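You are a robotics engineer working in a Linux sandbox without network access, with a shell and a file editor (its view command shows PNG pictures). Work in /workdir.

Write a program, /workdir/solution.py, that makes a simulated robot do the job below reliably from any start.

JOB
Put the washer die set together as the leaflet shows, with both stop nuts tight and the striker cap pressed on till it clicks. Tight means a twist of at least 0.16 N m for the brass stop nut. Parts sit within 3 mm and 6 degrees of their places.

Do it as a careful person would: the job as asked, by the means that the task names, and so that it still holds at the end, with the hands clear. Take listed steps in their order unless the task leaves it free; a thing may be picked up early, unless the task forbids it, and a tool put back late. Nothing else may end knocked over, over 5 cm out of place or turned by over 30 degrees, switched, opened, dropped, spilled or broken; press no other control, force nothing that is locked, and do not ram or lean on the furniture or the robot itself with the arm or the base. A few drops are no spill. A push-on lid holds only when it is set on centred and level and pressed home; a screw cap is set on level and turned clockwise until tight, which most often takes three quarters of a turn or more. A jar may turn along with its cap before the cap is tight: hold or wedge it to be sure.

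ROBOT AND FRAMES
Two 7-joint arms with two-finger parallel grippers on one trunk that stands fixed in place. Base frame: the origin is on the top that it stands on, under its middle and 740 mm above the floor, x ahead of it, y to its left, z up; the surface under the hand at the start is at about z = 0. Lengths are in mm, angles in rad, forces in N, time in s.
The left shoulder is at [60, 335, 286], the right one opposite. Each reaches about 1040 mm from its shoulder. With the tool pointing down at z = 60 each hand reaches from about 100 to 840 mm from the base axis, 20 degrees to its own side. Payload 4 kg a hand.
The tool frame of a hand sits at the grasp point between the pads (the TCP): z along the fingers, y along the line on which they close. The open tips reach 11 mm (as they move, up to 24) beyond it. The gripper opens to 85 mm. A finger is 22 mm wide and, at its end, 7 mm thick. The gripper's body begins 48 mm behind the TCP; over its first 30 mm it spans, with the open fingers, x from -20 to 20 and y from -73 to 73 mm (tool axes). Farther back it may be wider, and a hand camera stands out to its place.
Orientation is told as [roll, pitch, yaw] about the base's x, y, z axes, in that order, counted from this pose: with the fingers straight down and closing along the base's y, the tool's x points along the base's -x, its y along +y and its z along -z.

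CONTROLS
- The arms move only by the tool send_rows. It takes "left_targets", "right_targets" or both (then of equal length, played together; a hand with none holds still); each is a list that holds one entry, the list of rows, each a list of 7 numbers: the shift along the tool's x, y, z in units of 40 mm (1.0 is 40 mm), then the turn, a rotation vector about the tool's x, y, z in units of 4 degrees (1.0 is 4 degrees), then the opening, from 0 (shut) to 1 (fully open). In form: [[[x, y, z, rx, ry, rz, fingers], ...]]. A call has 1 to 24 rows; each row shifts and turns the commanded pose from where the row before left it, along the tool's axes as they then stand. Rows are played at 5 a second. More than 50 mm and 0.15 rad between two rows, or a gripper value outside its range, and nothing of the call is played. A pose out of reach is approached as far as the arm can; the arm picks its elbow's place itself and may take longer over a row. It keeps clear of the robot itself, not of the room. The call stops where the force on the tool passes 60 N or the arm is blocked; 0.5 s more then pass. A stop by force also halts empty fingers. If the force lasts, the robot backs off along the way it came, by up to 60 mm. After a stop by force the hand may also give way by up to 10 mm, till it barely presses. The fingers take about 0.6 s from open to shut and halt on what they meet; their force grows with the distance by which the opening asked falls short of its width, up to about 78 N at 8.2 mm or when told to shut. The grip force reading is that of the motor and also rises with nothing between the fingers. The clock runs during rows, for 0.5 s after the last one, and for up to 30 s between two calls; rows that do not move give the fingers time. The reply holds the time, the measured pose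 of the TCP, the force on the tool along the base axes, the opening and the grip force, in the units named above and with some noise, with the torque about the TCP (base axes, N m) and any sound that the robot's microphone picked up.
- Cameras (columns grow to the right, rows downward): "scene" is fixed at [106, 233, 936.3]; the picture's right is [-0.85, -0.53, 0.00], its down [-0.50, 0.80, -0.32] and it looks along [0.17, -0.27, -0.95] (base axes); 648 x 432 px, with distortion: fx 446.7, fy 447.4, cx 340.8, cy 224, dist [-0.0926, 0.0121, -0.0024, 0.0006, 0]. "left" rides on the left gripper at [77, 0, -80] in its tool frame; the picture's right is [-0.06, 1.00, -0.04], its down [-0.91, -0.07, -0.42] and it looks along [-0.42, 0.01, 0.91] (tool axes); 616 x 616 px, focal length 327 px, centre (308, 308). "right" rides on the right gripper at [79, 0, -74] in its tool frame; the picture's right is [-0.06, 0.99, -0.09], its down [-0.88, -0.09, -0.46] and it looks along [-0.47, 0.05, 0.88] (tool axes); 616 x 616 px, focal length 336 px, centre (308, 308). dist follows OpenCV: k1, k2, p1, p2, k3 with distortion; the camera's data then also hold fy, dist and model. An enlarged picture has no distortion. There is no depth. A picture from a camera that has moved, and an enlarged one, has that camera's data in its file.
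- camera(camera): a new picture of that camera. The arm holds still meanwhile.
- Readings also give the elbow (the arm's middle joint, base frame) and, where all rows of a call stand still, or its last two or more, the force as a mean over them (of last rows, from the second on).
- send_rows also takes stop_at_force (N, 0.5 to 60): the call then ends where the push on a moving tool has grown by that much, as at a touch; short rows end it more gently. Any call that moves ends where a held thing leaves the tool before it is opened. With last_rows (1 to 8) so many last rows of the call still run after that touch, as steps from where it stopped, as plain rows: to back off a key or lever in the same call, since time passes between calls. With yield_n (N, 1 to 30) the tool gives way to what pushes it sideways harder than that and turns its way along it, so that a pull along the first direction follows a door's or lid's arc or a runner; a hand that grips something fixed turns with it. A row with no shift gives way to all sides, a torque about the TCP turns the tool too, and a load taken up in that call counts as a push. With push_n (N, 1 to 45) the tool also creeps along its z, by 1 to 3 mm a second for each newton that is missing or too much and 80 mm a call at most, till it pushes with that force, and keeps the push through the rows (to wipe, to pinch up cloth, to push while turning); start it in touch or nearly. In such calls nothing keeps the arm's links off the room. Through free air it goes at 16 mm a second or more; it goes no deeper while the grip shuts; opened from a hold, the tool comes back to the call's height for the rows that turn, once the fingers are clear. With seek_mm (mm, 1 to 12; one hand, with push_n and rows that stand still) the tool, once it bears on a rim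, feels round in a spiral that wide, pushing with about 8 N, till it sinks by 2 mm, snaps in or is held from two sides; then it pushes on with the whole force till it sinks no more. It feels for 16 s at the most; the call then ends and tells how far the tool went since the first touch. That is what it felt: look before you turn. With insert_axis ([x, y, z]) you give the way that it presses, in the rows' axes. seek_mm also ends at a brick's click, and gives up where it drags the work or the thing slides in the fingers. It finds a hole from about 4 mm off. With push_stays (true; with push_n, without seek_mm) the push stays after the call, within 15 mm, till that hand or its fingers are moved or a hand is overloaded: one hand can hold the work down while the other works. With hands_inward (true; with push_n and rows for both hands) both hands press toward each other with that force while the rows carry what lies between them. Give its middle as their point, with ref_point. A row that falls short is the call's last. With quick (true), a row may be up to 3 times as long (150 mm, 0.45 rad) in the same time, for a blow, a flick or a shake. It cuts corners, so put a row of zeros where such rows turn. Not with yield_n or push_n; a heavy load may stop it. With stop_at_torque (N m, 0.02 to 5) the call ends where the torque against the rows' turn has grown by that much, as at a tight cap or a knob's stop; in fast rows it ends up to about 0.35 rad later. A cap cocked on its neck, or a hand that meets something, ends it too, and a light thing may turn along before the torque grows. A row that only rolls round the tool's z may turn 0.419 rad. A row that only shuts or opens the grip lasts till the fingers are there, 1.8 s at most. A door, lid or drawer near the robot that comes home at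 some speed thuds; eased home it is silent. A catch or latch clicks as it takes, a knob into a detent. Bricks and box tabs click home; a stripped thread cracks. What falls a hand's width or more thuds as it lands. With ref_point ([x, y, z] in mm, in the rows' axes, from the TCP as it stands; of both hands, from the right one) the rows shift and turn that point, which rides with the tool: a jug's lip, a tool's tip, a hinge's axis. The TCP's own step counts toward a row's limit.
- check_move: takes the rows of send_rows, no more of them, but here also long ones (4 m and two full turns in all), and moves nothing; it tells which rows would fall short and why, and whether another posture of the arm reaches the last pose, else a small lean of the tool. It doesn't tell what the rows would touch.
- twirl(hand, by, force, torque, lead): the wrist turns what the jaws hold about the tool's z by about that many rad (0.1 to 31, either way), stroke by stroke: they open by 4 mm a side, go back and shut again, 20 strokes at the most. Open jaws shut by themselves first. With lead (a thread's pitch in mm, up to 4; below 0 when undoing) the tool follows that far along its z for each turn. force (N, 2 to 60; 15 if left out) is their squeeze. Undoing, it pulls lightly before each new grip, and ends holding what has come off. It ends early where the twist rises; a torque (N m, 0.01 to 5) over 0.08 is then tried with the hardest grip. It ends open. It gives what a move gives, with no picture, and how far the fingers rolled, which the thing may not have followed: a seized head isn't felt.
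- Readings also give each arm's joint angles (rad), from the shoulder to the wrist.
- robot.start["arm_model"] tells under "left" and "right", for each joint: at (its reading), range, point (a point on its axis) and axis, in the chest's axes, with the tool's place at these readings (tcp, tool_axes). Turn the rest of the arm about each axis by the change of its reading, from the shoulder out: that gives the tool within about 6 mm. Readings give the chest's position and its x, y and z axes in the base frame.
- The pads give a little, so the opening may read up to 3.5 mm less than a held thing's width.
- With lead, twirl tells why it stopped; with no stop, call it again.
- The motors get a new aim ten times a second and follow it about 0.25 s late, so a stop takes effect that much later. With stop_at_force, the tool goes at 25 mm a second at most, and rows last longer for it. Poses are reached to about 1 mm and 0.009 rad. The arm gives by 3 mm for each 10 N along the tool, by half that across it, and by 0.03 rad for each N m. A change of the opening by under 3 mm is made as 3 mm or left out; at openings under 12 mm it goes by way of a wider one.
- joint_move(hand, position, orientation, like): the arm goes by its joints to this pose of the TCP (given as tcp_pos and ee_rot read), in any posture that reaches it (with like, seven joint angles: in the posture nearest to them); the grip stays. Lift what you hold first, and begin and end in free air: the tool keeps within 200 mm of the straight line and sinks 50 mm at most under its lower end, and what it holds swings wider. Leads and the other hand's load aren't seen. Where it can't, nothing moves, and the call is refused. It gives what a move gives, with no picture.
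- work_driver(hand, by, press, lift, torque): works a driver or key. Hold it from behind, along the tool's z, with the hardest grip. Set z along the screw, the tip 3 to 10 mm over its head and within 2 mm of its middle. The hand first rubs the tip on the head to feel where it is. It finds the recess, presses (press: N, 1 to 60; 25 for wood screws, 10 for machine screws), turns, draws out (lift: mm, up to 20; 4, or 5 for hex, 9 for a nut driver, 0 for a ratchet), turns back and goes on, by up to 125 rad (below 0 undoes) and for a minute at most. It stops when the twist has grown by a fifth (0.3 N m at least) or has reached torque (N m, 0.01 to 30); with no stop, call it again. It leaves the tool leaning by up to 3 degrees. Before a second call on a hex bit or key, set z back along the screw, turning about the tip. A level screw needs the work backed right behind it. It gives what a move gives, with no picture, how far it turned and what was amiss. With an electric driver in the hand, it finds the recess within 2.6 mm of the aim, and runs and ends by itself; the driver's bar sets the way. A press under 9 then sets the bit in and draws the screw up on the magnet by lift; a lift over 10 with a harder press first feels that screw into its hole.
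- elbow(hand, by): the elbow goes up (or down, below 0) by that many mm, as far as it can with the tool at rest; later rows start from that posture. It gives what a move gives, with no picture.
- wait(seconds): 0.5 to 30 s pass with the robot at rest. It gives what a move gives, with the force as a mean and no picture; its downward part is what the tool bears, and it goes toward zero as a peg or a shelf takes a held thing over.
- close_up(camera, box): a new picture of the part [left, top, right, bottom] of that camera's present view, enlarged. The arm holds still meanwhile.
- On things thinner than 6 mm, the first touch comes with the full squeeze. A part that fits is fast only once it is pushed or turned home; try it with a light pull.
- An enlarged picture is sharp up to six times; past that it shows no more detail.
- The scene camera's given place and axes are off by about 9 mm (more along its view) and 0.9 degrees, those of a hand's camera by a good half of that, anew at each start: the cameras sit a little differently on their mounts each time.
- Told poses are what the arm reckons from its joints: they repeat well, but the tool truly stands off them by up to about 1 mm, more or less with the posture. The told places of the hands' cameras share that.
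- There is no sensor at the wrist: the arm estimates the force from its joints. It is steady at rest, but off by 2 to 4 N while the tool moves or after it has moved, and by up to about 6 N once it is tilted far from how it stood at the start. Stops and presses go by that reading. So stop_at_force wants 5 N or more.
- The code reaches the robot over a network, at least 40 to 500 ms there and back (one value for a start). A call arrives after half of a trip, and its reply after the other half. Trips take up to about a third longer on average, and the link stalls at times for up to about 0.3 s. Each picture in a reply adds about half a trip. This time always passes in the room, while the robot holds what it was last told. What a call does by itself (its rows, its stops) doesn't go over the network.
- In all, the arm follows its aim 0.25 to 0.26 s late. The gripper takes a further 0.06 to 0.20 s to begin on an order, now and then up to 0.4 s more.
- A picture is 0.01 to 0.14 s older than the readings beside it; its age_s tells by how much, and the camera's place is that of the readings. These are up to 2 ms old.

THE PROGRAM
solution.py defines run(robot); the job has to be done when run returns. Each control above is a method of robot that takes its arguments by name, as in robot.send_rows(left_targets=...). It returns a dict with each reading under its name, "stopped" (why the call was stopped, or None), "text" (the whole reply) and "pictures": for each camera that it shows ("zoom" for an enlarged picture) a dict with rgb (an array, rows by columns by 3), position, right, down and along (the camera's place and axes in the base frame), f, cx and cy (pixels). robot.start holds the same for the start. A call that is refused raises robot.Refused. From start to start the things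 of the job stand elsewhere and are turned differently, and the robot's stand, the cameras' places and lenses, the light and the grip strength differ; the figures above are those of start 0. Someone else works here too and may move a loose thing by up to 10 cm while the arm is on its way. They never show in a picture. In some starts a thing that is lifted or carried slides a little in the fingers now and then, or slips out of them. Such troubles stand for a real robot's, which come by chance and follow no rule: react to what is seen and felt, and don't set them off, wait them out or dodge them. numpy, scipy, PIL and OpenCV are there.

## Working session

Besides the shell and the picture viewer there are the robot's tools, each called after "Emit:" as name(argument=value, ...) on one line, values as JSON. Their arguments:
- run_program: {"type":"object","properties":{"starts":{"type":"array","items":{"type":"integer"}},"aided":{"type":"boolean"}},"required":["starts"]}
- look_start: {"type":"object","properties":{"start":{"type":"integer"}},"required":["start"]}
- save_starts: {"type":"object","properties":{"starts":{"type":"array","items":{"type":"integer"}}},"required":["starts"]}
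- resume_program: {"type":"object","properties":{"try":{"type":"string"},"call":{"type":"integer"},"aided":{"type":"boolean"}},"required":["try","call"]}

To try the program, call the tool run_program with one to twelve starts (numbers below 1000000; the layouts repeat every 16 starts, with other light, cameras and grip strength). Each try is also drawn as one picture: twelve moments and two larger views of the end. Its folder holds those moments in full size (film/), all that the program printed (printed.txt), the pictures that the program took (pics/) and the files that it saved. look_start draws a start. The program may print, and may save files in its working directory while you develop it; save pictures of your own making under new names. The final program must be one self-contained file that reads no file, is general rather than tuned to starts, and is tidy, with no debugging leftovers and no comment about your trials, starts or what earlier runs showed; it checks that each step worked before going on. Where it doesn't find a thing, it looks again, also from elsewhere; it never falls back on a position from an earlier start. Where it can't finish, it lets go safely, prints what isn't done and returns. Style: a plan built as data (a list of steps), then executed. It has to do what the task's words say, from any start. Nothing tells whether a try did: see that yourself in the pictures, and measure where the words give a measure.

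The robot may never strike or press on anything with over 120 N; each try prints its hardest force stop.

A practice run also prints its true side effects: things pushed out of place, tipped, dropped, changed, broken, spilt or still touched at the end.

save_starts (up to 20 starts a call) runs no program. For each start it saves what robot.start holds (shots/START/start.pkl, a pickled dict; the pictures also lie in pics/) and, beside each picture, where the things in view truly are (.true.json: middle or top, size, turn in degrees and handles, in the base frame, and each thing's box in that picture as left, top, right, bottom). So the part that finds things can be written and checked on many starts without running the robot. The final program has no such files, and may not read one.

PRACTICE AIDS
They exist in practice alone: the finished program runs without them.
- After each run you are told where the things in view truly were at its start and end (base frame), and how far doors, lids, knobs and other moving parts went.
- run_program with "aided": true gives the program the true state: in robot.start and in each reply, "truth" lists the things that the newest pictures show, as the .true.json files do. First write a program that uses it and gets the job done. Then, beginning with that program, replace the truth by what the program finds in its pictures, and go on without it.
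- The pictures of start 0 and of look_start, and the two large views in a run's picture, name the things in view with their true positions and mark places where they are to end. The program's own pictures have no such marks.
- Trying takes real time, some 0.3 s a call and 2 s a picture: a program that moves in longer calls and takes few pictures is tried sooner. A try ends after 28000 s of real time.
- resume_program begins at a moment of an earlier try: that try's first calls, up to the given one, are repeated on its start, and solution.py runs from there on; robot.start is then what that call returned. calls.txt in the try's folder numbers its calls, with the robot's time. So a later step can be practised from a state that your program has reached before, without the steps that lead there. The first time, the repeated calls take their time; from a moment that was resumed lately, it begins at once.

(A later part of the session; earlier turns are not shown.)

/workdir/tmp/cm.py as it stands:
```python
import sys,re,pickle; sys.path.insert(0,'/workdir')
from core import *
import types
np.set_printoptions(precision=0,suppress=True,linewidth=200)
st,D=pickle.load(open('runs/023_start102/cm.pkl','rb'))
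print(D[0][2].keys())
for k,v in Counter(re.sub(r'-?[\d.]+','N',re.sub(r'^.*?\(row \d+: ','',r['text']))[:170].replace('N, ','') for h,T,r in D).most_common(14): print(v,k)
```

```bash
cd /workdir && cat src/4_arm.py
```

```text
# ---------------------------------------------------------------- the arms

UPPER_ARM, FOREARM, WRIST_TO_TCP = 420.8, 314.3, 309.5
JOINT_LOW = np.array([-2.9, 0.1, -2.9, 0.25, -2.3, 0.2, -3.0])
JOINT_HIGH = np.array([2.9, 2.1, 2.9, 2.5, 2.3, 2.0, 3.0])
HAND_CORNERS = [(0, -45, 0), (0, 45, 0), (0, -60, -70), (0, 60, -70), (85, 0, -85),
                (65, -50, -150), (65, 50, -150), (-35, 0, -110)]
POLE = (0, 0, 0), (-50, 0, 700)
FULL_GAP = 85.0
SWING_HEIGHT = 300.0


class Setback(Exception):
    """A try at something has failed; it may be tried anew."""


class Hand:
    """One arm with its gripper and camera."""

    def __init__(self, robot, name):
        self.robot, self.name = robot, name
        self.side = 1 if name == "left" else -1
        self.reply = robot.start
        self.aim = self.tool
        self.opening = min(self.gap, FULL_GAP)
        self.sounds = ""
        self.mishaps = []       # tool poses at which taking or leaving a part went wrong
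        self.lens = Lens(robot.start["pictures"][name], self.tool)
        base = robot.start["arm_model"][name]["point"][0]
        self.shoulder = np.add(robot.start["chest position"], (base[0], base[1], 0))

    def reading(self, name):
        return np.array(self.reply[f"{self.name}_{name}"])

    @property
    def tool(self):
        turned = Rotation.from_euler("xyz", self.reading("ee_rot")).as_matrix()
        return pose(turned @ FINGERS_DOWN, self.reading("tcp_pos"))

    @property
    def gap(self):
        return float(self.reading("finger_gap"))

    @property
    def holding(self):
        return self.gap > self.opening + 3 and self.reading("finger_force") > 8

    def postures(self, tools):
        """The best joint angles for each tool pose, and their strain (inf: out of reach)."""
        swivels = np.linspace(-0.8, 1.2, 11)
        tools = np.repeat(np.reshape(tools, (-1, 4, 4)), len(swivels), axis=0)
        swivel = np.resize(swivels, len(tools))
        wrist = tools[:, :3, 3] - WRIST_TO_TCP * tools[:, :3, 2] - self.shoulder
        cos = (norm(wrist) ** 2 - UPPER_ARM ** 2 - FOREARM ** 2) / (2 * UPPER_ARM * FOREARM)
        bend = np.arccos(np.clip(cos, -1, 1))
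        rise = np.arctan2(FOREARM * np.sin(bend), UPPER_ARM + FOREARM * np.cos(bend))
        heading, dip = np.arctan2(wrist[:, 1], wrist[:, 0]), np.arccos(unit(wrist)[:, 2])
        upper = (Rotation.from_euler("ZYZ", np.c_[heading, dip, -self.side * swivel])
                 * Rotation.from_rotvec(np.outer(-rise, Y)))
        lower = upper * Rotation.from_rotvec(np.outer(bend, Y))
        flange = lower.inv() * Rotation.from_matrix(tools[:, :3, :3] * (-1, -1, 1))
        joints = np.c_[upper.as_euler("ZYZ"), bend, flange.as_euler("ZYZ")]
        joints[:, ::2] *= self.side * np.array([-1, 1, 1, 1])
        margin = np.minimum(joints - JOINT_LOW, JOINT_HIGH - joints)
        strain = (np.maximum(0, 1 - margin / 0.45) ** 2).sum(1) + (swivel - 0.35) ** 2
        strain = np.where(margin.min(1) > 0, strain, np.inf).reshape(-1, len(swivels))
        best = np.arange(len(strain)) * len(swivels) + strain.argmin(1)
        return joints[best], strain.min(1)

    def strain(self, tools):
        """The strain of tool poses, with that of coming near the robot itself."""
        tools = np.reshape(tools, (-1, 4, 4))
        joints, strain = self.postures(tools)
        upper = Rotation.from_euler("ZY", joints[:, :2] * (-self.side, 1))
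        elbow, foot = self.shoulder + upper.apply(UPPER_ARM * Z), self.shoulder * (1, 1, 0)
        *corners, neck, wrist = (tools[:, :3] @ (*point, 1)
                                 for point in (*HAND_CORNERS, -200 * Z, -WRIST_TO_TCP * Z))
        corners, arm = np.array(corners), np.array([neck, *np.linspace(wrist, elbow, 4)])
        rooms = [*off_line(corners, foot, self.shoulder), *off_line(corners, self.shoulder, elbow)]
        for line in POLE, (foot * (1, -1, 1), foot * (1, -1, 1) + 450 * Z):
            rooms += [*off_line(corners, *line), *off_line(arm, *line) - 30]
        room = np.min(rooms, 0)
        return np.where(room > 70, strain + (np.maximum(0, 130 - room) / 30) ** 2, np.inf)

    def path(self, targets, stride, turn):
        """Poses in even steps through the targets; the wrist rolls the way that it has room for."""
        here, roll, result = self.aim, self.reading("joint angles")[6], []
        for target in targets:
            lean = swing(here[:3, 2], target[:3, 2])
            twist = spin_of((spin(lean) @ here[:3, :3]).T @ target[:3, :3])[2]
            (joints,), (strain,) = self.postures(target)
            if np.isfinite(strain) and abs(twist) > 0.3:
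                twist += 2 * np.pi * round((self.side * (joints[6] - roll) - twist) / (2 * np.pi))
            count = int(max(apart(here, target) / stride, np.hypot(norm(lean), twist) / turn)) + 1
            for share in np.arange(1, count + 1) / count:
                result.append(pose(spin(share * lean) @ here[:3, :3] @ spin(share * twist * Z),
                                   (1 - share) * here[:3, 3] + share * target[:3, 3]))
            here, roll = target, roll + self.side * twist
        return result

    def rows(self, poses):
        steps = [inverse(last) @ new for last, new in itertools.pairwise([self.aim, *poses])]
        rows = [np.r_[step[:3, 3] / 40, spin_of(step[:3, :3]) / np.radians(4),
                      self.opening / FULL_GAP].tolist() for step in steps]
        return {f"{self.name}_targets": [rows]}

    def note(self, reply, aim=None):
        """Takes in a reply, and keeps track of the pose that the arm is commanded to."""
        self.reply = reply
        self.sounds += str(reply.get("heard", ""))
        if aim is None or reply["stopped"] or apart(aim, self.tool) > 2.5:
            self.aim = self.tool
        else:
            error = inverse(aim) @ self.tool
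            self.aim = aim @ nudge(0.5 * np.r_[error[:3, 3], spin_of(error[:3, :3])])

    def play(self, poses, **options):
        """Sends the poses as rows. Gives the reason if the arm stopped on the way."""
        for first in range(0, len(poses), 24):
            batch = poses[first:first + 24]
            self.note(self.robot.send_rows(**self.rows(batch), **options), batch[-1])
            if self.reply["stopped"]:
                break
        return self.reply["stopped"]

    def can_go(self, *targets):
        poses = self.path(targets, 1000, 0.8)
        return len(poses) <= 24 and "short" not in self.robot.check_move(**self.rows(poses))["text"]

    def go(self, *targets, stride=35):
        """Moves through free air, and comes to rest at the last target."""
        goal = targets[-1]
        for way, allowed in (targets, 1.5), ([goal], 1.5), ([goal], 3):
            stopped = self.play([*self.path(way, stride, 0.14), goal])
            if stopped:
                raise Setback(f"the {self.name} hand was stopped: {stopped}")
            error = inverse(goal) @ self.tool
            if max(norm(error[:3, 3]), 70 * norm(spin_of(error[:3, :3]))) < allowed:
                return
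        raise Setback(f"the {self.name} hand fell short")

    def feel(self, target, force, stride=5):
        """Moves slowly toward the target. Tells whether it met something on the way."""
        return bool(self.play(self.path([target], stride, 0.05), stop_at_force=force))

    def hold_still(self, count, **options):
        """Rows that stand still, for a push or a search by touch."""
        self.note(self.robot.send_rows(**self.rows([self.aim] * count), **options))

    def grip(self, opening):
        self.opening = float(np.clip(opening, 0, FULL_GAP))
        self.play([self.aim])

    def let_go(self, opening):
        """Opens the fingers. If a pad clings and pulls the hand aside, it grips and opens anew."""
        held, shut = self.tool, self.opening
        self.grip(opening)
        for _ in range(3):
            if norm((self.tool - held)[:2, 3]) > 2.2:
                self.grip(shut)
                self.grip(opening)

    def twirl(self, **options):
        self.note(self.robot.twirl(hand=self.name, **options))
        self.opening = self.gap

    def tighten(self, opening, torque):
        """Grips, and rolls slowly clockwise. Tells whether the torque stopped it twice running."""
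        stops, clear = 0, self.opening
        if self.side * self.reading("joint angles")[6] > JOINT_HIGH[6] - 1.2:
            self.go(self.aim @ pose(spin(-1.2 * Z)))
        self.grip(opening)
        for _ in range(4):
            if stops < 2:
                roll = [self.aim @ pose(spin(0.014 * row * Z)) for row in range(1, 25)]
                stopped = self.play(roll, stop_at_torque=torque)
                stops = stops + 1 if stopped and "torque" in stopped else 0
        self.let_go(clear)
        return stops == 2

    def withdraw(self):
        """Lowers whatever the fingers still hold until it bears, lets go, and rises."""
        if self.holding:
            self.feel(shift(-self.aim[2, 3] * Z) @ self.aim, 7, stride=4)
            self.let_go(self.gap + 12)
        if self.aim[2, 3] < SWING_HEIGHT - 10:
            back = self.aim @ shift(-20 * Z)
            self.play(self.path([back, self.raised(SWING_HEIGHT, back)], 20, 0.14))
        self.grip(FULL_GAP)

    def raised(self, height, tool=None):
        tool = self.aim if tool is None else tool
        return shift(Z * max(0, height - tool[2, 3])) @ tool

    def swing_to(self, target):
        """Rises, then goes by the joints to a high pose, in the arm's best posture for it."""
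        (joints,), (strain,) = self.postures(target)
        like = {"like": joints.tolist()} if np.isfinite(strain) else {}
        if self.aim[2, 3] < SWING_HEIGHT - 10:
            self.play(self.path([self.raised(SWING_HEIGHT)], 35, 0.14))
        angles = Rotation.from_matrix(target[:3, :3] @ FINGERS_DOWN).as_euler("xyz")
        try:
            self.note(self.robot.joint_move(hand=self.name, position=target[:3, 3].tolist(),
                                            orientation=angles.tolist(), **like), target)
        except self.robot.Refused:
            self.go(target)
        if apart(self.tool, target) > 10:
            raise Setback(f"the {self.name} arm did not get round")

    def approach(self, target):
        """Brings the empty hand to a pose from above."""
        lean = norm(spin_of(self.aim[:3, :3].T @ target[:3, :3]))
        if apart(self.aim, target) > 25 or lean > 0.3:
            self.swing_to(self.raised(SWING_HEIGHT, target))
        self.go(target)

    def park(self):
        rest = pose(spin(0.9 * self.side * Z) @ FINGERS_DOWN, (380, 560 * self.side, 330))
        if apart(self.tool, rest) > 20:
            self.swing_to(rest)

    def look(self, points=None, margin=10.0, screens=()):
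        """A picture, enlarged round the points if there are any."""
        if points is not None:
            lens = self.lens
            local = carry(inverse(self.tool @ lens.mount @ lens.correction), points)
            depth = np.maximum(local[:, 2:], 30)
            pixels = lens.centre + lens.focal * local[:, :2] / depth
            low, high = pixels.min(0), pixels.max(0)
            side = int(max((high - low).max() + 2 * margin * lens.focal / depth.mean(), 130))
            if side < lens.size.min():
                corner = np.clip((low + high - side) / 2, 0, lens.size - side).astype(int)
                box = np.r_[corner, corner + side].tolist()
                reply = self.robot.close_up(camera=self.name, box=box)
                return View(reply["pictures"]["zoom"], lens, self.gap, screens)
        reply = self.robot.camera(camera=self.name)
        return View(reply["pictures"][self.name], self.lens, self.gap, screens)
```

```bash
cd /workdir && cat src/5_grasps.py
```

```text
# ---------------------------------------------------------------- choosing grasps

PAD_HALF_WIDTH, PAD_OVERSHOOT = 11.0, 7.0
STANDOFF, MOST_COST = 45.0, 20.0

# grasp is the tool's pose in the part's frame; source and target are poses of the part.
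Move = namedtuple("Move", "cost hand grasp width opening source target")


def grasps_for(kind, most_pitch):
    """Ways to hold a part, as (cost, tool pose in the part's frame, width), cheapest first."""
    result, pitches = [], np.radians(range(-most_pitch, most_pitch + 1, 15))
    for rank, band in enumerate(kind.bands):
        depths = [depth for depth in (20, 13, 11, 9, 6.5) if depth <= band.high - band.low + 3]
        for pitch, depth in itertools.product(pitches, depths):
            cos, sin = np.cos(pitch), np.sin(pitch)
            cover = 1 / max(abs(cos) / PAD_OVERSHOOT, abs(sin) / PAD_HALF_WIDTH)
            height = band.high - depth + cover if cos > -0.1 else band.low + depth - cover
            grasp = pose(spin(band.yaw * Z) @ spin(pitch * Y) @ FINGERS_DOWN, height * Z)
            grasp = grasp @ shift((PAD_OVERSHOOT - tip_reach(band.width)) * Z)
            result.append((2 * rank + 1.5 * abs(pitch) + 12 / depth, grasp, band.width))
    return sorted(result, key=lambda item: item[0])


def end_grasps(kind):
    """Ways to hold a round part, that lies on its side, by its two ends."""
    length = np.ptp(kind.shape.points[:, 2])
    grasp = pose(spin(np.pi / 2 * X)) @ shift((2 - tip_reach(length)) * Z)
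    return [(6, grasp, length)] if kind.round else []


def crowding(hand, gap, tool, obstacles):
    """A cost for how near the hand comes to the obstacles; inf where it may touch them."""
    cost = 0.0
    for shape, least, ample in zip(hand.lens.hand_shapes(gap), (1.2, 5), (3, 20)):
        room = clearance(shape, tool, obstacles, ample)
        if room < least:
            return np.inf
        cost += ((ample - room) / (ample - least)) ** 2
    return cost


def handiest(hand, places, grasp, gaps, obstacles, limit=MOST_COST):
    """Of the poses of a part, the one where a grasp costs least, as (cost, pose)."""
    tools = places @ grasp
    lean = np.arccos(np.clip(-tools[:, 2, 2], -1, 1))
    best = limit, None
    places, tools, lean = places[lean < 1.2], tools[lean < 1.2], lean[lean < 1.2]
    if len(tools):
        aloft = tools @ shift(-STANDOFF * Z)
        aloft[:, 2, 3] = SWING_HEIGHT
        costs = 1.5 * hand.strain(tools) + 0.5 * hand.strain(aloft) + 2 * lean ** 2
        for mishap in hand.mishaps:
            costs += 6 * (norm((tools - mishap)[:, :3] * (50, 50, 50, 1)).max(1) < 20)
        for index in np.argsort(costs):
            cost, tool = costs[index], tools[index]
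            for gap, back in (gaps[0], 0), (gaps[1], 0), (gaps[1], 20), (gaps[1], STANDOFF):
                if cost < best[0]:
                    cost += 0.5 * crowding(hand, gap, tool @ shift(-back * Z), obstacles)
            if cost < best[0]:
                best = cost, places[index]
    return best


def plan_move(hands, kind, placed, goals, obstacles, grasps):
    """The cheapest way to take a part from where it is to one of the goals, or None."""
    sources = kind.likenesses(placed)
    targets = np.vstack([kind.likenesses(goal) for goal in goals])
    hands = sorted(hands, key=lambda hand: norm(hand.shoulder - placed[:3, 3]))
    best = None
    for (cost, grasp, width), hand in itertools.product(grasps, hands):
        cost += 0.7 * hands.index(hand) + max(0, -hand.side * placed[1, 3] / 200) ** 2
        for spare, extra in (18, 0), (9, 1), (5, 3):
            gaps = width, min(width + spare, FULL_GAP)
            limit = (best.cost if best else MOST_COST) - cost - extra
            if limit < 0 or crowding(hand, width + 4, grasp, [(kind.shape, np.eye(4))]) == np.inf:
                continue
            taking, source = handiest(hand, sources, grasp, gaps, obstacles, limit)
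            if source is not None:
                leaving, target = handiest(hand, targets, grasp, gaps, obstacles, limit - taking)
                if target is not None:
                    best = Move(cost + extra + taking + leaving, hand, grasp, *gaps, source, target)
    return best
```

```bash
cd /workdir && cat src/6_bench.py
```

```text
# ---------------------------------------------------------------- knowing the workplace

REAR_TURNS = (3, 6)                             # the searches that also look between the arms
FLAT_TOPS = {SHOE: SHOE_TOP, HOLDER: 24, BRIDGE: 12, PLATE: 8}


@dataclass(eq=False)
class Part:
    kind: Kind
    placed: np.ndarray

    @property
    def thing(self):
        return self.kind.shape, self.placed


class Bench:
    """Where things are, and the looking that finds it out."""

    def __init__(self, robot):
        self.robot = robot
        self.hands = [Hand(robot, name) for name in ("left", "right")]
        self.board = self.shoe = self.leaflet = None
        self.fitted = {}        # seat: the part's pose in the shoe's frame
        self.fastened = set()
        self.loose = []
        self.dropped = {}       # kind: where such a part last left the fingers

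    def call(self, hand):
        """Makes room for a hand by parking the other one."""
        for other in self.hands:
            if other is not hand:
                other.park()
        return hand

    def clear_hands(self):
        for hand in self.hands:
            hand.withdraw()

    def assembly(self, shoe):
        fitted = [(seat.kind.shape, shoe @ placed) for seat, placed in self.fitted.items()]
        return [(SHOE, shoe), *fitted]

    def things(self, but=None):
        loose = [part.thing for part in self.loose if part is not but]
        return [(HOLDER, self.board), *self.assembly(self.shoe), *loose]

    def obstacles(self, but=None):
        fixed = [(GROUND, self.board), (LEAFLET_STAND, self.leaflet), (ROBOT_BODY, np.eye(4))]
        return fixed + self.things(but)

    def overview(self, hand, turn):
        """Pictures of the hand's half of the table; each turn takes them from other places."""
        views = []
        back, pitch = (80, 0.3) if turn in REAR_TURNS else (0, 0.15)
        for x, y, yaw in (370, 280, 0.3), (340, 30, 0.0):
            x, y = x + 35 * np.sin(2 * turn) - back, y + 60 * np.sin(turn)
            rotation = spin(hand.side * yaw * Z) @ spin(pitch * Y) @ FINGERS_DOWN
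            self.call(hand).swing_to(pose(rotation, (x, hand.side * y, 380)))
            views.append(hand.look())
        return views

    def search_shoe(self, views, height):
        chart = Chart(views, self.board[:2, 3] - (250, 350), self.board[:2, 3] + (250, 350), 2.5)
        found = chart.search(SHOE, level_stances(range(-180, 0, 2), [height]), "steel")
        return found[0][1]

    def calibrate_hand(self, hand, turn):
        """Calibrates a hand's camera on the board and the shoe. Gives its overview and the shoe."""
        lens = hand.lens
        lens.correction = np.eye(4)
        views = self.overview(hand, turn)
        find_pads(lens, views)
        stances = level_stances(np.arange(-120, -59, 1.5), (-10, 0, 10, 20, 30))
        _, board = Chart(views, (0, -550), (750, 550), 5).search(BOARD, stances)[0]
        self.board, = calibrate(lens, views, [(BOARD, board)], (6, 4, 2, 1))
        things = [(BOARD, self.board), (SHOE, self.search_shoe(views, self.board[2, 3]))]
        self.board, shoe = calibrate(lens, views, things, (2, 1, 0.5))
        near = []
        for yaw, height in (0.5, 300), (2.0, 210), (3.5, 210):
            above = pose(spin(hand.side * yaw * Z) @ FINGERS_DOWN, shoe[:3, 3] + height * Z)
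            hand.swing_to(hand.raised(SWING_HEIGHT, above))
            hand.go(above)
            near.append(hand.look(carry(shoe, SHOE.points)))
        shoe, = calibrate(lens, views + near, [(SHOE, shoe)], (2, 1.2, 0.7, 0.4, 0.25))
        if fit(SHOE, shoe, near, (0.4,), SLIDING)[1] < SURE:
            raise Setback("the die shoe was not found")
        return views, shoe

    def find_fixtures(self, turn):
        """Finds the board, the shoe and the leaflet. Gives the overview that it took."""
        (left, first), (right, second) = (self.calibrate_hand(hand, turn) for hand in self.hands)
        if apart(first, second) > 6:
            raise Setback("the hands disagree on where the die shoe is")
        views = left + right
        self.shoe = pose(second[:3, :3], (first[:3, 3] + second[:3, 3]) / 2)
        self.board[2, 3] = self.shoe[2, 3]
        self.board, _ = fit(BOARD, self.board, views, (3, 2, 1), SLIDING)
        stances = level_stances(range(-130, -49), [self.board[2, 3] - BOARD_THICKNESS + 1],
                                spin(LEAFLET_SLOPE * X))
        _, leaflet = Chart(views, (300, -550), (800, 550), 3).search(LEAFLET, stances, "steel")[0]
        self.leaflet, _ = fit(LEAFLET, leaflet, views, (3, 2, 1), (3, 0.01))
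        return views

    def follow_shoe(self, views):
        """Measures the shoe anew, with all that is fitted to it. Tells whether it was there."""
        shoe, share = fit(Group(self.assembly(np.eye(4))), self.shoe, views, slack=SLIDING)
        if share > LIKELY:
            self.shoe = shoe
        return share > LIKELY

    def follow_fixtures(self, turn):
        """Finds the shoe and the leaflet anew, which may have been moved. Gives its overview."""
        views = [view for hand in self.hands for view in self.overview(hand, turn)]
        whole = Group(self.assembly(np.eye(4)))
        self.shoe = refind(whole, self.shoe, views, 220, range(-90, 90, 2))
        self.leaflet = refind(LEAFLET, self.leaflet, views, 320, range(-24, 25))
        return views

    def nearest_hand(self, place):
        return self.call(min(self.hands, key=lambda hand: norm(hand.shoulder - place)))

    def close_views(self, centre, span, screens):
        """Enlarged pictures of a place from two sides."""
        hand, views = self.nearest_hand(centre), []
        for side in SIDES:
            x, y = centre[0] + 60 + 30 * side, centre[1] + 90 * side * hand.side
            reached = np.clip(x, 300, 500)
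            rotation = spin(0.3 * hand.side * Z) @ spin((0.15 + (reached - x) / 500) * Y)
            hand.swing_to(pose(rotation @ FINGERS_DOWN, (reached, y, SWING_HEIGHT)))
            views.append(hand.look(centre + span * np.array([X, -X, Y, -Y]), 0, screens))
        return views

    def floors(self, place=None, span=0):
        """The heights that a part may rest on: table, board, and flat things near a place."""
        heights = [self.shoe[2, 3] - BOARD_THICKNESS, self.shoe[2, 3]]
        for shape, placed in self.things() if span else ():
            if shape in FLAT_TOPS:
                x, y, _ = carry(inverse(placed), place)
                if shape.distance(np.array([x, y, FLAT_TOPS[shape]])) < span:
                    heights.append(placed[2, 3] + FLAT_TOPS[shape])
        return heights

    def inspect(self, part, doubt=18):
        """Has a close look round the place where a part may be. Gives the best (merit, pose)."""
        centre, span = part.placed[:3, 3], part.kind.shape.radius + doubt
        views = self.close_views(centre, span, self.things(part))
        return locate(part.kind, part.placed, span, views, self.floors(centre, doubt),
                      self.obstacles(part))

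    def refresh(self, part):
        """Measures a loose part anew."""
        merit, placed = self.inspect(part)
        if merit < LIKELY:
            raise Setback(f"the {part.kind.name} is not where it was")
        part.placed = placed

    def enlist(self, kind, found, least):
        self.loose += [Part(kind, placed) for merit, placed in found if merit > least]

    def confirm(self, kind, places, count):
        """Inspects (pose, doubt) places until count parts are sure, and enlists the best."""
        found = []
        for guess, doubt in places:
            sure = [placed for merit, placed in found if merit > SURE]
            if len(sure) < count and all(apart(guess, placed) > 25 for placed in sure):
                found = sift(kind, [*found, self.inspect(Part(kind, guess), doubt)])
        self.enlist(kind, found[:count], LIKELY)

    def survey(self, seats, turn):
        """Finds the parts that these seats wait for. In later turns it takes nothing on trust."""
        views = self.find_fixtures(turn) if self.leaflet is None else self.follow_fixtures(turn)
        middle, half = self.board[1, 3], min(480 + 70 * turn, 660)
        rear, front = (-100, 660) if turn in REAR_TURNS else (40, 660 if turn < 2 else 800)
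        chart = Chart(views, (rear, middle - half), (front, middle + half), 2,
                      [(BOARD, self.board), (LEAFLET, self.leaflet)])
        self.loose, wanted, leads = [], Counter(seat.kind for seat in seats), {}
        for kind in sorted(wanted, key=lambda kind: (TINTS.index(kind.tint), -kind.shape.radius)):
            for thing in (LEAFLET, self.leaflet), *self.things():
                chart.occupy(*thing)
            leads[kind] = sightings(kind, wanted[kind], chart, views, self.floors(),
                                    self.obstacles())
            self.enlist(kind, leads[kind][:wanted[kind]], LIKELY)
        for kind, found in leads.items():
            self.loose = [part for part in self.loose if part.kind is not kind]
            rivals = [merit + 0.15 for merit, _ in found[wanted[kind]:]]
            self.enlist(kind, found, max([SURE if turn < 2 else 1, *rivals]))
            plain = len(self.parts(kind))
            places = [(merit, (placed, 25)) for merit, placed in found[plain:4]]
            places += self.hiding_places([seat for seat in seats if seat.kind is kind])
            self.confirm(kind, [place for _, place in ranked(places)], wanted[kind] - plain)

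    def hiding_places(self, seats):
        """Where an overview may miss the part for these seats, as (likelihood, (pose, doubt))."""
        if seats[0].kind in self.dropped:
            x, y, _ = self.dropped[seats[0].kind]
            yield 0.2, (shift((x, y, self.shoe[2, 3] + 20)), 60)
        for seat in seats:
            yield 0.19, (self.shoe @ seat.pose(seat.proud), 18)
        for side in SIDES:
            yield 0.15, (self.shoe @ shift((45 * side, 0, 50)), 50)
        yield 0.1, (self.board @ shift(HOLDER.middle), 40)

    def parts(self, kind):
        return [part for part in self.loose if part.kind is kind]

    def neighbours(self, part):
        """The other loose parts that lie close to one, the closest first."""
        rooms = {other: clearance(*part.thing, [other.thing], 35)
                 for other in self.loose if other is not part}
        return sorted((other for other in rooms if rooms[other] < 35), key=rooms.get)

    def headroom(self, *tools):
        """The height above which a load clears the assembly and the leaflet between tool poses."""
        sheet = max(tool[2, 3] + (60 - (inverse(self.leaflet) @ tool)[2, 3]) / self.leaflet[2, 2]
                    for tool in tools)
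        return self.shoe[2, 3] + np.clip(sheet, 135, 280)

    def free_spots(self, part):
        """Three roomy places, on the board or the table, to set a part down."""
        grid = np.array([(x, y, 0) for x in range(-390, 391, 15) for y in range(-105, 106, 15)])
        edge = np.maximum(np.abs(grid[:, 0]) - SLAB.high[0], np.abs(grid[:, 1]) - SLAB.high[1])
        grid[edge > 0, 2] = -BOARD_THICKNESS
        spots = carry(self.board, grid[np.abs(edge) > part.kind.shape.radius + 5])
        room = np.min([shape.distance(carry(inverse(placed), spots + 15 * Z))
                       for shape, placed in self.obstacles(part) if shape is not GROUND], 0)
        worth = np.minimum(room, 110) - 0.1 * norm(spots - part.placed[:3, 3])
        chosen = []
        for _ in range(3):
            chosen.append(spots[np.argmax(worth)])
            worth[norm(spots - chosen[-1]) < 100] = -np.inf
        return chosen
```

```bash
cd /workdir && cat src/7_job.py
```

```text
# ---------------------------------------------------------------- handling parts

SQUEEZE = 9.0                                   # how far under a part's width the fingers are sent
IN_FINGERS = (2, 0.3, 2, 0.02, 0.1, 0.02)       # the slack of a part held across its y axis
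IN_SEAT = (0.5, 0.5, 2, 0.01, 0.01, 0.01)


@dataclass(frozen=True, eq=False)
class Seat:
    """A part's place in the die set."""
    kind: Kind
    x: float                # of the part's middle, in the shoe's frame
    z: float
    travel: float           # the way down from where the part first meets the assembly
    pitch: int              # how many degrees the fingers may stand off the part's axis
    proud: float = 0.0      # how far above its place the part rests until it is fastened

    def pose(self, raised=0.0):
        return shift((self.x, 0, self.z + raised))

    def holds(self, placed, proud):
        """Tells whether a pose in the shoe's frame is in the seat, or at most proud above it."""
        x, y, z = placed[:3, 3] - self.pose()[:3, 3]
        square = tilt_of(placed) < 0.1 and (self.kind.round or abs(placed[1, 0]) < 0.1)
        return square and np.hypot(x, y) < 3 and -3 < z < proud + 3


class Load:
    """A part on its way, from the grasp to the release."""

    def __init__(self, bench, part, move):
        self.bench, self.part, self.move = bench, part, move
        self.hand, self.kind, self.grasp = bench.call(move.hand), part.kind, move.grasp

    @property
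    def placed(self):
        return self.hand.tool @ inverse(self.grasp)

    def check_grip(self):
        if abs(self.hand.gap - self.move.width) > 4:
            raise Setback(f"the fingers do not hold the {self.kind.name}")

    def take(self):
        hand, kind, move = self.hand, self.kind, self.move
        hand.opening, hand.sounds = move.opening, ""
        hand.approach(move.source @ self.grasp @ shift(-STANDOFF * Z))
        view = hand.look(carry(move.source, kind.shape.points), 12, self.bench.things(self.part))
        merit, source = measure(kind, move.source, [view], slack=(1.5, 0.02))
        if merit < LIKELY or apart(source, move.source) > 4:
            raise Setback(f"the {kind.name} is not where it was")
        eye, seen = view.frame[:3, 3], source[:3, 3]
        position = eye + (seen - eye) * norm(move.source[:3, 3] - eye) / norm(seen - eye)
        tool = pose(move.source[:3, :3], position) @ self.grasp
        hand.go(tool @ shift(-30 * Z))
        if hand.feel(tool, 10, stride=3) and apart(hand.tool, tool) > 2:
            raise Setback(f"the fingers met something on their way to the {kind.name}")
        hand.grip(move.width - SQUEEZE)
        if abs(hand.gap - move.width) > 4:
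            hand.grip(move.opening)
            raise Setback(f"the fingers missed the {kind.name}")

    def bring_to(self, target):
        """Carries the part to a pose, no higher than it takes to clear what is on the way."""
        hand, tool = self.hand, target @ self.grasp
        hang = max((place @ self.grasp)[2, 3] - self.kind.shape.lowest(place)
                   for place in (self.placed, target))
        height = self.bench.headroom(hand.aim, tool) + hang
        hand.go(hand.raised(min(height, hand.aim[2, 3] + 30)), stride=10)
        way = hand.raised(height), hand.raised(height, tool), tool
        if hand.can_go(*way):
            hand.go(*way, stride=25)
        else:
            hand.swing_to(hand.raised(SWING_HEIGHT, tool))
            hand.go(tool, stride=25)
        self.check_grip()

    def look_at(self):
        """Measures how the part sits in the fingers, where it may have slid or turned."""
        view, expected = self.hand.look(carry(self.placed, self.kind.shape.points), 12), self.placed
        merit, placed = measure(self.kind, expected, [view], slack=IN_FINGERS)
        if merit < SURE + 0.1:
            guesses = [view.tool @ nudge((x, 0, z, 0, pitch, 0)) @ inverse(self.grasp)
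                       for x in (-6, 0, 6) for z in (-5, 0, 5, 10) for pitch in (-0.3, 0, 0.3)]
            _, guess = best_of(measure(self.kind, guess, [view], reaches=(3, 1.5, 0.8),
                                       slack=IN_FINGERS) for guess in guesses)
            merit, placed = best_of([(merit + 0.03, placed),
                                     measure(self.kind, guess, [view], slack=IN_FINGERS)])
        if merit < LIKELY:
            raise Setback(f"the {self.kind.name} cannot be made out in the fingers")
        self.grasp = inverse(placed) @ view.tool

    def line_up(self, seat, place):
        """Brings the part just above its way into the seat. Gives the tool's pose at the seat."""
        bench, hand, shape = self.bench, self.hand, self.kind.shape
        hover = shift(max(seat.travel + 15, 40) * Z) @ bench.shoe @ place
        if shape.radius > POST_X:       # a long part would hide the shoe from the camera
            hover = hover @ shift(-np.sign(hover[0, 1]) * shape.radius * Y)
        self.bring_to(hover)
        if not bench.follow_shoe([hand.look(carry(bench.shoe, SHOE.points), 10,
                                            [(shape, self.placed)])]):
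            raise Setback("the die shoe is not where it was")
        self.look_at()
        seated = bench.shoe @ place @ self.grasp
        ends, rest = (clearance(piece, seated, bench.obstacles(self.part))
                      for piece in hand.lens.hand_shapes(self.move.width))
        if ends < -0.5 or rest < 2:
            raise Setback(f"the {self.kind.name} has slid too far in the fingers")
        hand.go(shift((seat.travel + 15) * Z) @ seated, shift((seat.travel + 5) * Z) @ seated,
                stride=12)
        return seated

    def lower(self, tool, force, beyond):
        """Goes down by touch until the part bears. Gives how far the tool stays above its pose."""
        self.hand.feel(shift(-beyond * Z) @ tool, force, stride=2.5)
        self.check_grip()
        return self.hand.tool[2, 3] - tool[2, 3]

    def enter(self, seat):
        """Lowers the part into its seat. Where it catches, it is lifted and lined up anew."""
        place = inverse(self.bench.shoe) @ self.move.target
        for again in False, True, True:
            seated = self.line_up(seat, place)
            short = self.lower(seated, 12, beyond=2)
            if short > seat.proud + 2.5:
                if again:
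                    down = -self.hand.aim[2, :3]
                    self.hand.hold_still(4, push_n=10, seek_mm=5, insert_axis=down.tolist())
                    seated[:2, 3] = self.hand.tool[:2, 3]
                short = self.lower(seated, 30 if short < seat.travel - 3 else 12, beyond=10)
            if short < seat.proud + 2.5:
                return
        raise Setback(f"the {self.kind.name} catches {short:.0f} mm above its seat")

    def set_down(self, target):
        self.bring_to(shift(25 * Z) @ target)
        self.lower(target @ self.grasp, 7, beyond=8)

    def release(self):
        self.hand.let_go(self.move.opening)
        self.hand.go(self.hand.aim @ shift(-STANDOFF * Z), stride=15)

    def deliver(self, seat=None):
        """Takes the part to its seat or to the move's target; failing that, back where it lay."""
        hand, move = self.hand, self.move
        try:
            self.take()
        except Setback:
            hand.mishaps.append(move.source @ move.grasp)
            raise
        try:
            self.enter(seat) if seat else self.set_down(move.target)
        except Setback:
            if hand.holding:
                hand.mishaps.append(move.target @ move.grasp)
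                self.set_down(move.source)
                self.release()
            else:
                self.bench.dropped[self.kind] = self.placed[:3, 3]
            raise
        self.release()


def hover_over(hand, kind, placed, grasp, gaps, obstacles):
    """Brings an empty hand above a part. Gives the tool's pose at the part."""
    _, place = handiest(hand, kind.likenesses(placed), grasp, gaps, obstacles)
    if place is None:
        raise Setback(f"the fingers cannot get at the {kind.name}")
    hand.opening = gaps[1]
    hand.approach(place @ grasp @ shift(-STANDOFF * Z))
    return place @ grasp


def drag_clear(bench, part):
    """Draws a hemmed-in part toward more room, with the finger tips pressed on its top."""
    kind, obstacles = part.kind, bench.obstacles(part)
    others = [thing for thing in obstacles if thing[0] is not GROUND]

    def worth(way):
        if any(clearance(kind.shape, shift(share * way + 3 * Z) @ part.placed, obstacles) < -1.5
               for share in (0.33, 0.67, 1)):
            return -np.inf
        return clearance(kind.shape, shift(way) @ part.placed, others, 30) - 0.1 * norm(way)

    ways = [spin(turn * np.pi / 8 * Z) @ X * length for turn in range(16) for length in (25, 45)]
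    way = max(ways, key=worth)
    heading = np.arctan2(part.placed[1, 0], part.placed[0, 0])
    top = pose(spin(heading * Z), part.placed[:3, 3])
    top[2, 3] = carry(part.placed, kind.shape.points)[:, 2].max()
    hand = bench.nearest_hand(top[:3, 3])
    tool = hover_over(hand, kind, top, pose(FINGERS_DOWN, tip_reach(14) * Z), (14, 14), obstacles)
    if hand.feel(shift(-15 * Z) @ tool, 7, stride=2.5):
        hand.play([hand.aim] * 4 + hand.path([shift(way) @ hand.aim], 3, 0.1), push_n=15)
    hand.go(shift(STANDOFF * Z) @ hand.aim, stride=15)
    part.placed = shift(0.7 * way) @ part.placed


def plan_aside(bench, part):
    """A move to where there is room, or None: upright, else on its side, else upside down."""
    kind, spots = part.kind, bench.free_spots(part)
    grasps = grasps_for(kind, 180) + end_grasps(kind)
    for tilt in 0, np.pi / 2, np.pi:
        on_side = tilt == np.pi / 2
        axes = [X, Y] if on_side and not kind.round else [X]
        yaws = np.arange(8) * np.pi / 4 if on_side or not kind.round else [0]
        rotations = [spin(yaw * Z) @ spin(tilt * axis) for axis in axes for yaw in yaws]
        goals = [pose(rotation, spot - kind.shape.lowest(pose(rotation)) * Z)
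                 for rotation in rotations for spot in spots]
        move = plan_move(bench.hands, kind, part.placed, goals, bench.obstacles(part), grasps)
        if move:
            return move
    return None


def make_room(bench, part):
    """Sets an awkward part aside; failing that, a neighbour; failing that, drags the part."""
    for one in part, *bench.neighbours(part):
        if one is not part:
            bench.refresh(one)
        move = plan_aside(bench, one)
        if move:
            Load(bench, one, move).deliver()
            one.placed = move.target
            return
    drag_clear(bench, part)


def check_seat(bench, hand, seat, proud):
    """Looks whether a part is in its seat, or at most proud above it, and notes the answer."""
    kind, expected = seat.kind, seat.pose(proud)
    bench.fitted.pop(seat, None)
    screens = bench.things()
    view = hand.look(carry(bench.shoe @ expected, kind.shape.points), 15, screens)
    merit, placed = measure(kind, bench.shoe @ expected, [view], slack=IN_SEAT)
    if merit < LIKELY or not seat.holds(inverse(bench.shoe) @ kind.righted(placed), proud):
        raise Setback(f"the {kind.name} is not to be seen in its seat")
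    bench.fitted[seat] = expected


# ---------------------------------------------------------------- the steps

THREAD_PITCH, RUNNING_TWIST, TIGHT_TWIST, PRESS_FORCE = 1.25, 0.08, 0.4, 45


def fit_part(bench, seat):
    """Fetches a part, by way of a better place if it lies awkwardly, and seats it."""
    kind, goal = seat.kind, bench.shoe @ seat.pose()
    if not bench.parts(kind):
        raise Setback(f"no {kind.name} was found")
    part = min(bench.parts(kind), key=lambda part: apart(part.placed, goal))
    for _ in range(4):
        bench.refresh(part)
        if seat.holds(inverse(bench.shoe) @ part.placed, seat.proud):
            bench.loose.remove(part)
            bench.fitted[seat] = seat.pose(seat.proud)
            return
        move = plan_move(bench.hands, kind, part.placed, [goal], bench.obstacles(part),
                         grasps_for(kind, seat.pitch))
        if move:
            Load(bench, part, move).deliver(seat)
            bench.loose.remove(part)
            check_seat(bench, move.hand, seat, seat.proud)
            return
        make_room(bench, part)
    raise Setback(f"the {kind.name} still lies awkwardly")


def reach_seated(bench, seat, grasp, gaps):
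    """Brings the nearer hand above a seated part. Gives the hand and its pose at the part."""
    placed = bench.shoe @ bench.fitted[seat]
    hand = bench.call(min(bench.hands, key=lambda hand: apart(hand.tool, placed)))
    obstacles = [thing for thing in bench.obstacles() if thing[0] is not seat.kind.shape]
    return hand, hover_over(hand, seat.kind, placed, grasp, gaps, obstacles)


def screw_tight(bench, seat):
    """Runs a nut lightly down its stud, turns it tight, and sees that it is down."""
    _, grasp, width = grasps_for(seat.kind, 0)[0]
    hand, _ = reach_seated(bench, seat, grasp, (width, width + 18))
    raised, twist = seat.proud, RUNNING_TWIST
    for _ in range(8):
        middle = (bench.shoe @ seat.pose(raised) @ grasp)[:3, 3]
        upright = spin(swing(hand.aim[:3, 2], -Z)) @ hand.aim[:3, :3]
        if hand.feel(pose(upright, middle), 10):
            raise Setback("the fingers met something on their way to the nut")
        hand.twirl(by=31, force=20, torque=twist, lead=THREAD_PITCH)
        raised = max(0, raised - hand.reply["fingers rolled"] * THREAD_PITCH / (2 * np.pi))
        if hand.reply["stopped"]:
            if hand.tighten(width - SQUEEZE, TIGHT_TWIST):
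                break
            twist = min(2 * twist, TIGHT_TWIST)
    else:
        del bench.fitted[seat]
        raise Setback("the nut does not come tight")
    hand.go(shift(STANDOFF * Z) @ hand.aim, stride=15)
    check_seat(bench, hand, seat, 0)
    bench.fastened.add(seat)


def press_home(bench, seat):
    """Presses on the cap with the shut fingers, listens for the click and sees that it is down."""
    grasp = pose(FINGERS_DOWN, (seat.kind.shape.points[:, 2].max() + tip_reach(0)) * Z)
    hand, tool = reach_seated(bench, seat, grasp, (0, 0))
    if hand.feel(shift(-10 * Z) @ tool, 7, stride=3):
        hand.hold_still(15, push_n=PRESS_FORCE)
    hand.go(shift(STANDOFF * Z) @ tool, stride=10)
    hand.grip(FULL_GAP)
    check_seat(bench, hand, seat, 0)
    if not any(sound in either.sounds for either in bench.hands for sound in ("snap", "click")):
        raise Setback("the cap has not clicked")
    bench.fastened.add(seat)


@dataclass(frozen=True)
class Step:
    words: str
    action: Callable
    seat: Seat

    def is_done(self, bench):
        return self.seat in (bench.fitted if self.action is fit_part else bench.fastened)


RING_SEAT = Seat(DIE_RING, 0, 25, travel=10, pitch=30)
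BRIDGE_SEAT = Seat(STRIPPER, 0, 36, travel=30, pitch=30)
SPRING_SEATS = [Seat(DIE_SPRING, side * POST_X, 54, travel=93, pitch=60) for side in SIDES]
PLATE_SEAT = Seat(PUNCH_PLATE, 0, 92, travel=33, pitch=30)
NUT_SEATS = [Seat(STOP_NUT, side * POST_X, 109.5, travel=16, pitch=30, proud=8) for side in SIDES]
PUNCH_SEAT = Seat(BLANKING_PUNCH, 0, 80, travel=56, pitch=45)
CAP_SEAT = Seat(STRIKER_CAP, 0, 119, travel=8, pitch=30, proud=2)

PLAN = [
    Step("lay the die ring in the shoe", fit_part, RING_SEAT),
    Step("set the stripper bridge on its dowels", fit_part, BRIDGE_SEAT),
    Step("slip the first spring on its post", fit_part, SPRING_SEATS[0]),
    Step("slip the second spring on its post", fit_part, SPRING_SEATS[1]),
    Step("slide the punch plate on the posts", fit_part, PLATE_SEAT),
    Step("set the first stop nut on its stud", fit_part, NUT_SEATS[0]),
    Step("screw the first stop nut tight", screw_tight, NUT_SEATS[0]),
    Step("set the second stop nut on its stud", fit_part, NUT_SEATS[1]),
    Step("screw the second stop nut tight", screw_tight, NUT_SEATS[1]),
    Step("put the punch through the plate", fit_part, PUNCH_SEAT),
    Step("set the striker cap on the punch", fit_part, CAP_SEAT),
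    Step("press the striker cap home", press_home, CAP_SEAT),
]
TRIES = 8


def run(robot):
    """Works through the plan. After a setback it clears the hands, looks round and tries anew."""
    bench, setbacks = Bench(robot), Counter()
    steps, turn = PLAN, 0
    while steps and setbacks[steps[0]] < TRIES:
        step = steps[0]
        try:
            if turn or bench.leaflet is None:
                bench.survey([due.seat for due in steps if due.action is fit_part], turn)
            step.action(bench, step.seat)
            turn = 0
        except (Setback, robot.Refused) as setback:
            print(f"{step.words}: {setback}")
            setbacks[step] += 1
            turn = setbacks[step]
            bench.clear_hands()
        steps = [step for step in PLAN if not step.is_done(bench)]
    bench.clear_hands()
    if steps:
        print("Not done: " + "; ".join(step.words for step in steps))
    else:
        print("The die set is together.")
```

```bash
cd /workdir && cat cm.py p102.py t_plan.py; cat lg.sh lint.py
```

```text
import sys,re,pickle,types; sys.path.insert(0,'/workdir')
from core import *
np.set_printoptions(precision=0,suppress=True,linewidth=200)
_,D=pickle.load(open('runs/023_start102/cm.pkl','rb'))
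st=pickle.load(open('shots/6/start.pkl','rb')); H={n:Hand(types.SimpleNamespace(start=st),n) for n in ('left','right')}
def lab(t): return 0 if 'every' in t else 1 if 'another posture' in t else 2 if "robot's body" in t else 3 if 'other arm' in t else 4
lbl=np.array([lab(r['text']) for h,T,r in D])
def links(h,T):
    (j,),_=h.postures(T); j=j.copy(); j[::2]*=h.side*np.array([-1,1,1,1])
    e=h.shoulder+UPPER_ARM*Rotation.from_euler('ZYZ',j[:3]).apply(Z); w=T[:3,3]-WRIST_TO_TCP*T[:3,2]
    m=np.array([1,h.side,1]); ends,rest=h.lens.hand_shapes(85)
    return h.shoulder*m,e*m,w*m,carry(T,np.vstack([ends.points,rest.probes]))*m
if __name__=='__main__':
    F=[]
    for n,T,r in D:
        s,e,w,P=links(H[n],T); up=np.linspace(s,e,30); fo=np.linspace(e,w,20); base=np.linspace(s*(1,1,0),s,20); ob=base*(1,-1,1)
        col=lambda z:np.linspace((0,0,0),(0,0,z),30)
        F.append([cdist(P,up).min(),cdist(P,base).min(),cdist(P,ob).min(),cdist(P,col(120)).min(),cdist(P,col(700)).min(),cdist(fo,col(700)).min(),P[:,0].min(),e[0]])
    F=np.array(F); N='upper base otherbase foot pole forearm-pole minx elbowx'.split()
    for i,n in enumerate(N): print(n,'ok pct',np.percentile(F[lbl==0,i],[0,1,3,10]))
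    own=np.minimum(F[:,0],F[:,1])
    for lo,hi in (0,40),(40,60),(60,70),(70,80),(80,90),(90,100),(100,120),(120,140): print(lo,hi,np.bincount(lbl[(own>=lo)&(own<hi)],minlength=5),np.bincount(lbl[(F[:,2]>=lo)&(F[:,2]<hi)&(own>100)],minlength=5),np.bincount(lbl[(F[:,4]>=lo)&(F[:,4]<hi)&(own>100)&(F[:,2]>100)],minlength=5))
    for k in np.flatnonzero((lbl>0)&(own>100)&(F[:,2]>100)): n,T,r=D[k]; s,e,w,P=links(H[n],T); print(lbl[k],F[k],'tcp',T[:3,3]*(1,H[n].side,1),'w',w,'e',e)
import sys; sys.path.insert(0,'/workdir')
from p42 import *
def say(m): return None if m is None else '%s c%.1f o%.0f w%d p%.0f %s -> %s'%(m.hand.name,m.cost,m.opening-m.width,m.width,180-np.degrees(tilt_of(m.grasp)),f(m.source@m.grasp),f(m.target@m.grasp))
for d,p,yaws in ('018_start38',(146,215,9),(-81,)),('014_start29',(96,243,9),(-100,)),('014_start29',(4,241,9),(-56,)):
    B,L,V,log=setup(d); del L; B.fitted={s.seat:s.seat.pose() for s in PLAN[:3]}
    for yaw in yaws:
        part=Part(DIE_SPRING,pose(spin(np.radians(yaw)*Z)@spin(np.pi/2*X),p)); B.loose=[part]
        for R in spin(np.pi/2*X),spin(np.pi/2*Y):
            part.placed=pose(spin(np.radians(yaw)*Z)@R,p); t=time.time()
            m=plan_move(B.hands,DIE_SPRING,part.placed,[B.shoe@SPRING_SEATS[1].pose()],B.obstacles(part),grasps_for(DIE_SPRING,60)) or plan_aside(B,part)
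            print(d,'axis',part.placed[:2,2].round(1),say(m),'%.1fs'%(time.time()-t))
            if m and len(sys.argv)>1:
                T=m.source@m.grasp; U=T@shift(-45*Z)
                for t in [T,U]+[m.hand.raised(h,U) for h in (120,180,240,300)]:
                    j,s=m.hand.postures(t); print('     ',int(t[2,3]),np.degrees(j[0]).round(),s)
from dev import *
import time,sys,core
cal=pickle.load(open('tmp/cal7.pkl','rb'))
f=lambda T:'lean%.0f yaw%.0f at %s'%(180-np.degrees(tilt_of(T)),np.degrees(np.arctan2(-T[0,1],T[1,1])),T[:3,3].astype(int))
def say(m): return None if m is None else '%s c%.1f o%.0f w%d z%.1f p%.0f %s -> %s'%(m.hand.name,m.cost,m.opening-m.width,m.width,m.grasp[2,3],180-np.degrees(tilt_of(m.grasp)),f(m.source@m.grasp),f(m.target@m.grasp))
Load.deliver=lambda s,seat=None:print('    reloc',say(s.move)); Bench.call=lambda s,h:h
def nodrag(b,p): raise Setback('DRAG')
core.drag_clear=nodrag
for s,kind,p in ((0,PUNCH_PLATE,None),(7,DIE_SPRING,lambda B:B.board@pose(spin(np.pi/2*Y),(50,-145,2.5))),(7,BLANKING_PUNCH,lambda B:B.shoe@pose(spin(1.5*Y),(20,-61,13))),(7,STOP_NUT,lambda B:B.board@pose(spin(np.pi/2*Y),(50,-145,2.5))),(7,STOP_NUT,lambda B:B.board@pose(spin(np.pi/2*X),(50,-140,2.5))),(7,BLANKING_PUNCH,lambda B:B.board@pose(spin(np.pi*X),(200,-40,36))),(7,PUNCH_PLATE,lambda B:B.shoe@shift((0,72,8))),(0,STRIKER_CAP,None),(11,BLANKING_PUNCH,None),(6,PUNCH_PLATE,None),(13,DIE_SPRING,None),(7,STOP_NUT,pose(spin(np.pi*X),(300,-100,18))),(7,STRIPPER,pose(spin(np.pi*X),(300,-100,21))),(7,DIE_RING,pose(spin(np.pi/2*X),(300,-100,29))),(7,STRIKER_CAP,pose(spin(np.pi*X),(300,-100,20)))):
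    st,L=pickle.load(open(f'runs/007_start{s}/log.pkl','rb')); R=types.SimpleNamespace(start=st)
    B=Bench(R); H=dict(zip(('left','right'),B.hands))
    H['left'].lens.correction,H['right'].lens.correction,B.board,B.shoe,B.leaflet=cal[s]
    V=[View(p,H[h].lens,g) for h,p,g in L]
    B.shoe[2,3]=B.board[2,3]=[tpose(t) for t in truth(s) if 'shoe' in t['name']][0][2,3]
    if callable(p): p=p(B)
    if p is None:
        t=max((t for t in truth(s) if kind.name in t['name']),key=lambda t:t['tilt'])
        m,p=best_of(measure(kind,pose(spin(np.radians(y)*Z)@spin(np.radians(t['tilt'])*X),t['centre']),V,reaches=(1.5,.8),slack=(.3,.01)) for y in range(0,360,8))
    part=Part(kind,kind.righted(p)); B.loose=[part]; seat=[x.seat for x in PLAN if x.seat.kind is kind][0]
    for k in range(4):
        t0=time.time(); m=plan_move(B.hands,kind,part.placed,[B.shoe@seat.pose()],B.obstacles(part),grasps_for(kind,seat.pitch))
        print(s,kind.name,'t%.0f'%np.degrees(tilt_of(part.placed)),say(m),'%.1fs'%(time.time()-t0),flush=True)
        if m: break
        try: make_room(B,part)
        except Setback as e: print(e,'%.0fs'%(time.time()-t0)); break
#!/bin/bash
# lg.sh rundir [from-pattern]
sed -n "/${2:-plan_move}/,\$p" runs/$1/log.txt | grep -v "^ \|Traceback" | sed "s/{'stop_at_force': \([0-9]*\)}/f\1/; s/| None | *//; s/; the commanded pose is now the measured one//g; s/  */ /g; s/ cpu [0-9.]*//" | cut -c1-${W:-230}
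import ast,re,subprocess,resource
s=open('/workdir/solution.py').read(); t=ast.parse(s)
names={n.name for n in ast.walk(t) if isinstance(n,(ast.FunctionDef,ast.ClassDef))}|{n.id for a in t.body if isinstance(a,ast.Assign) for x in a.targets for n in ast.walk(x) if isinstance(n,ast.Name)}
print('unused:',[n for n in names if len(re.findall(r'\b%s\b'%n,s))<2])
import builtins,symtable
def walk(tb):
    for x in tb.get_symbols():
        if x.is_global() and x.is_referenced(): yield x.get_name()
    for c in tb.get_children(): yield from walk(c)
import sys; sys.path.insert(0,'/workdir'); import solution
print('undefined:',{n for n in walk(symtable.symtable(s,'s','exec')) if not hasattr(solution,n) and not hasattr(builtins,n)})
print(subprocess.run('python3 smoke.py 020_start51',shell=True,capture_output=True,text=True)); print(resource.getrusage(resource.RUSAGE_CHILDREN).ru_maxrss//1000,'MB')
```

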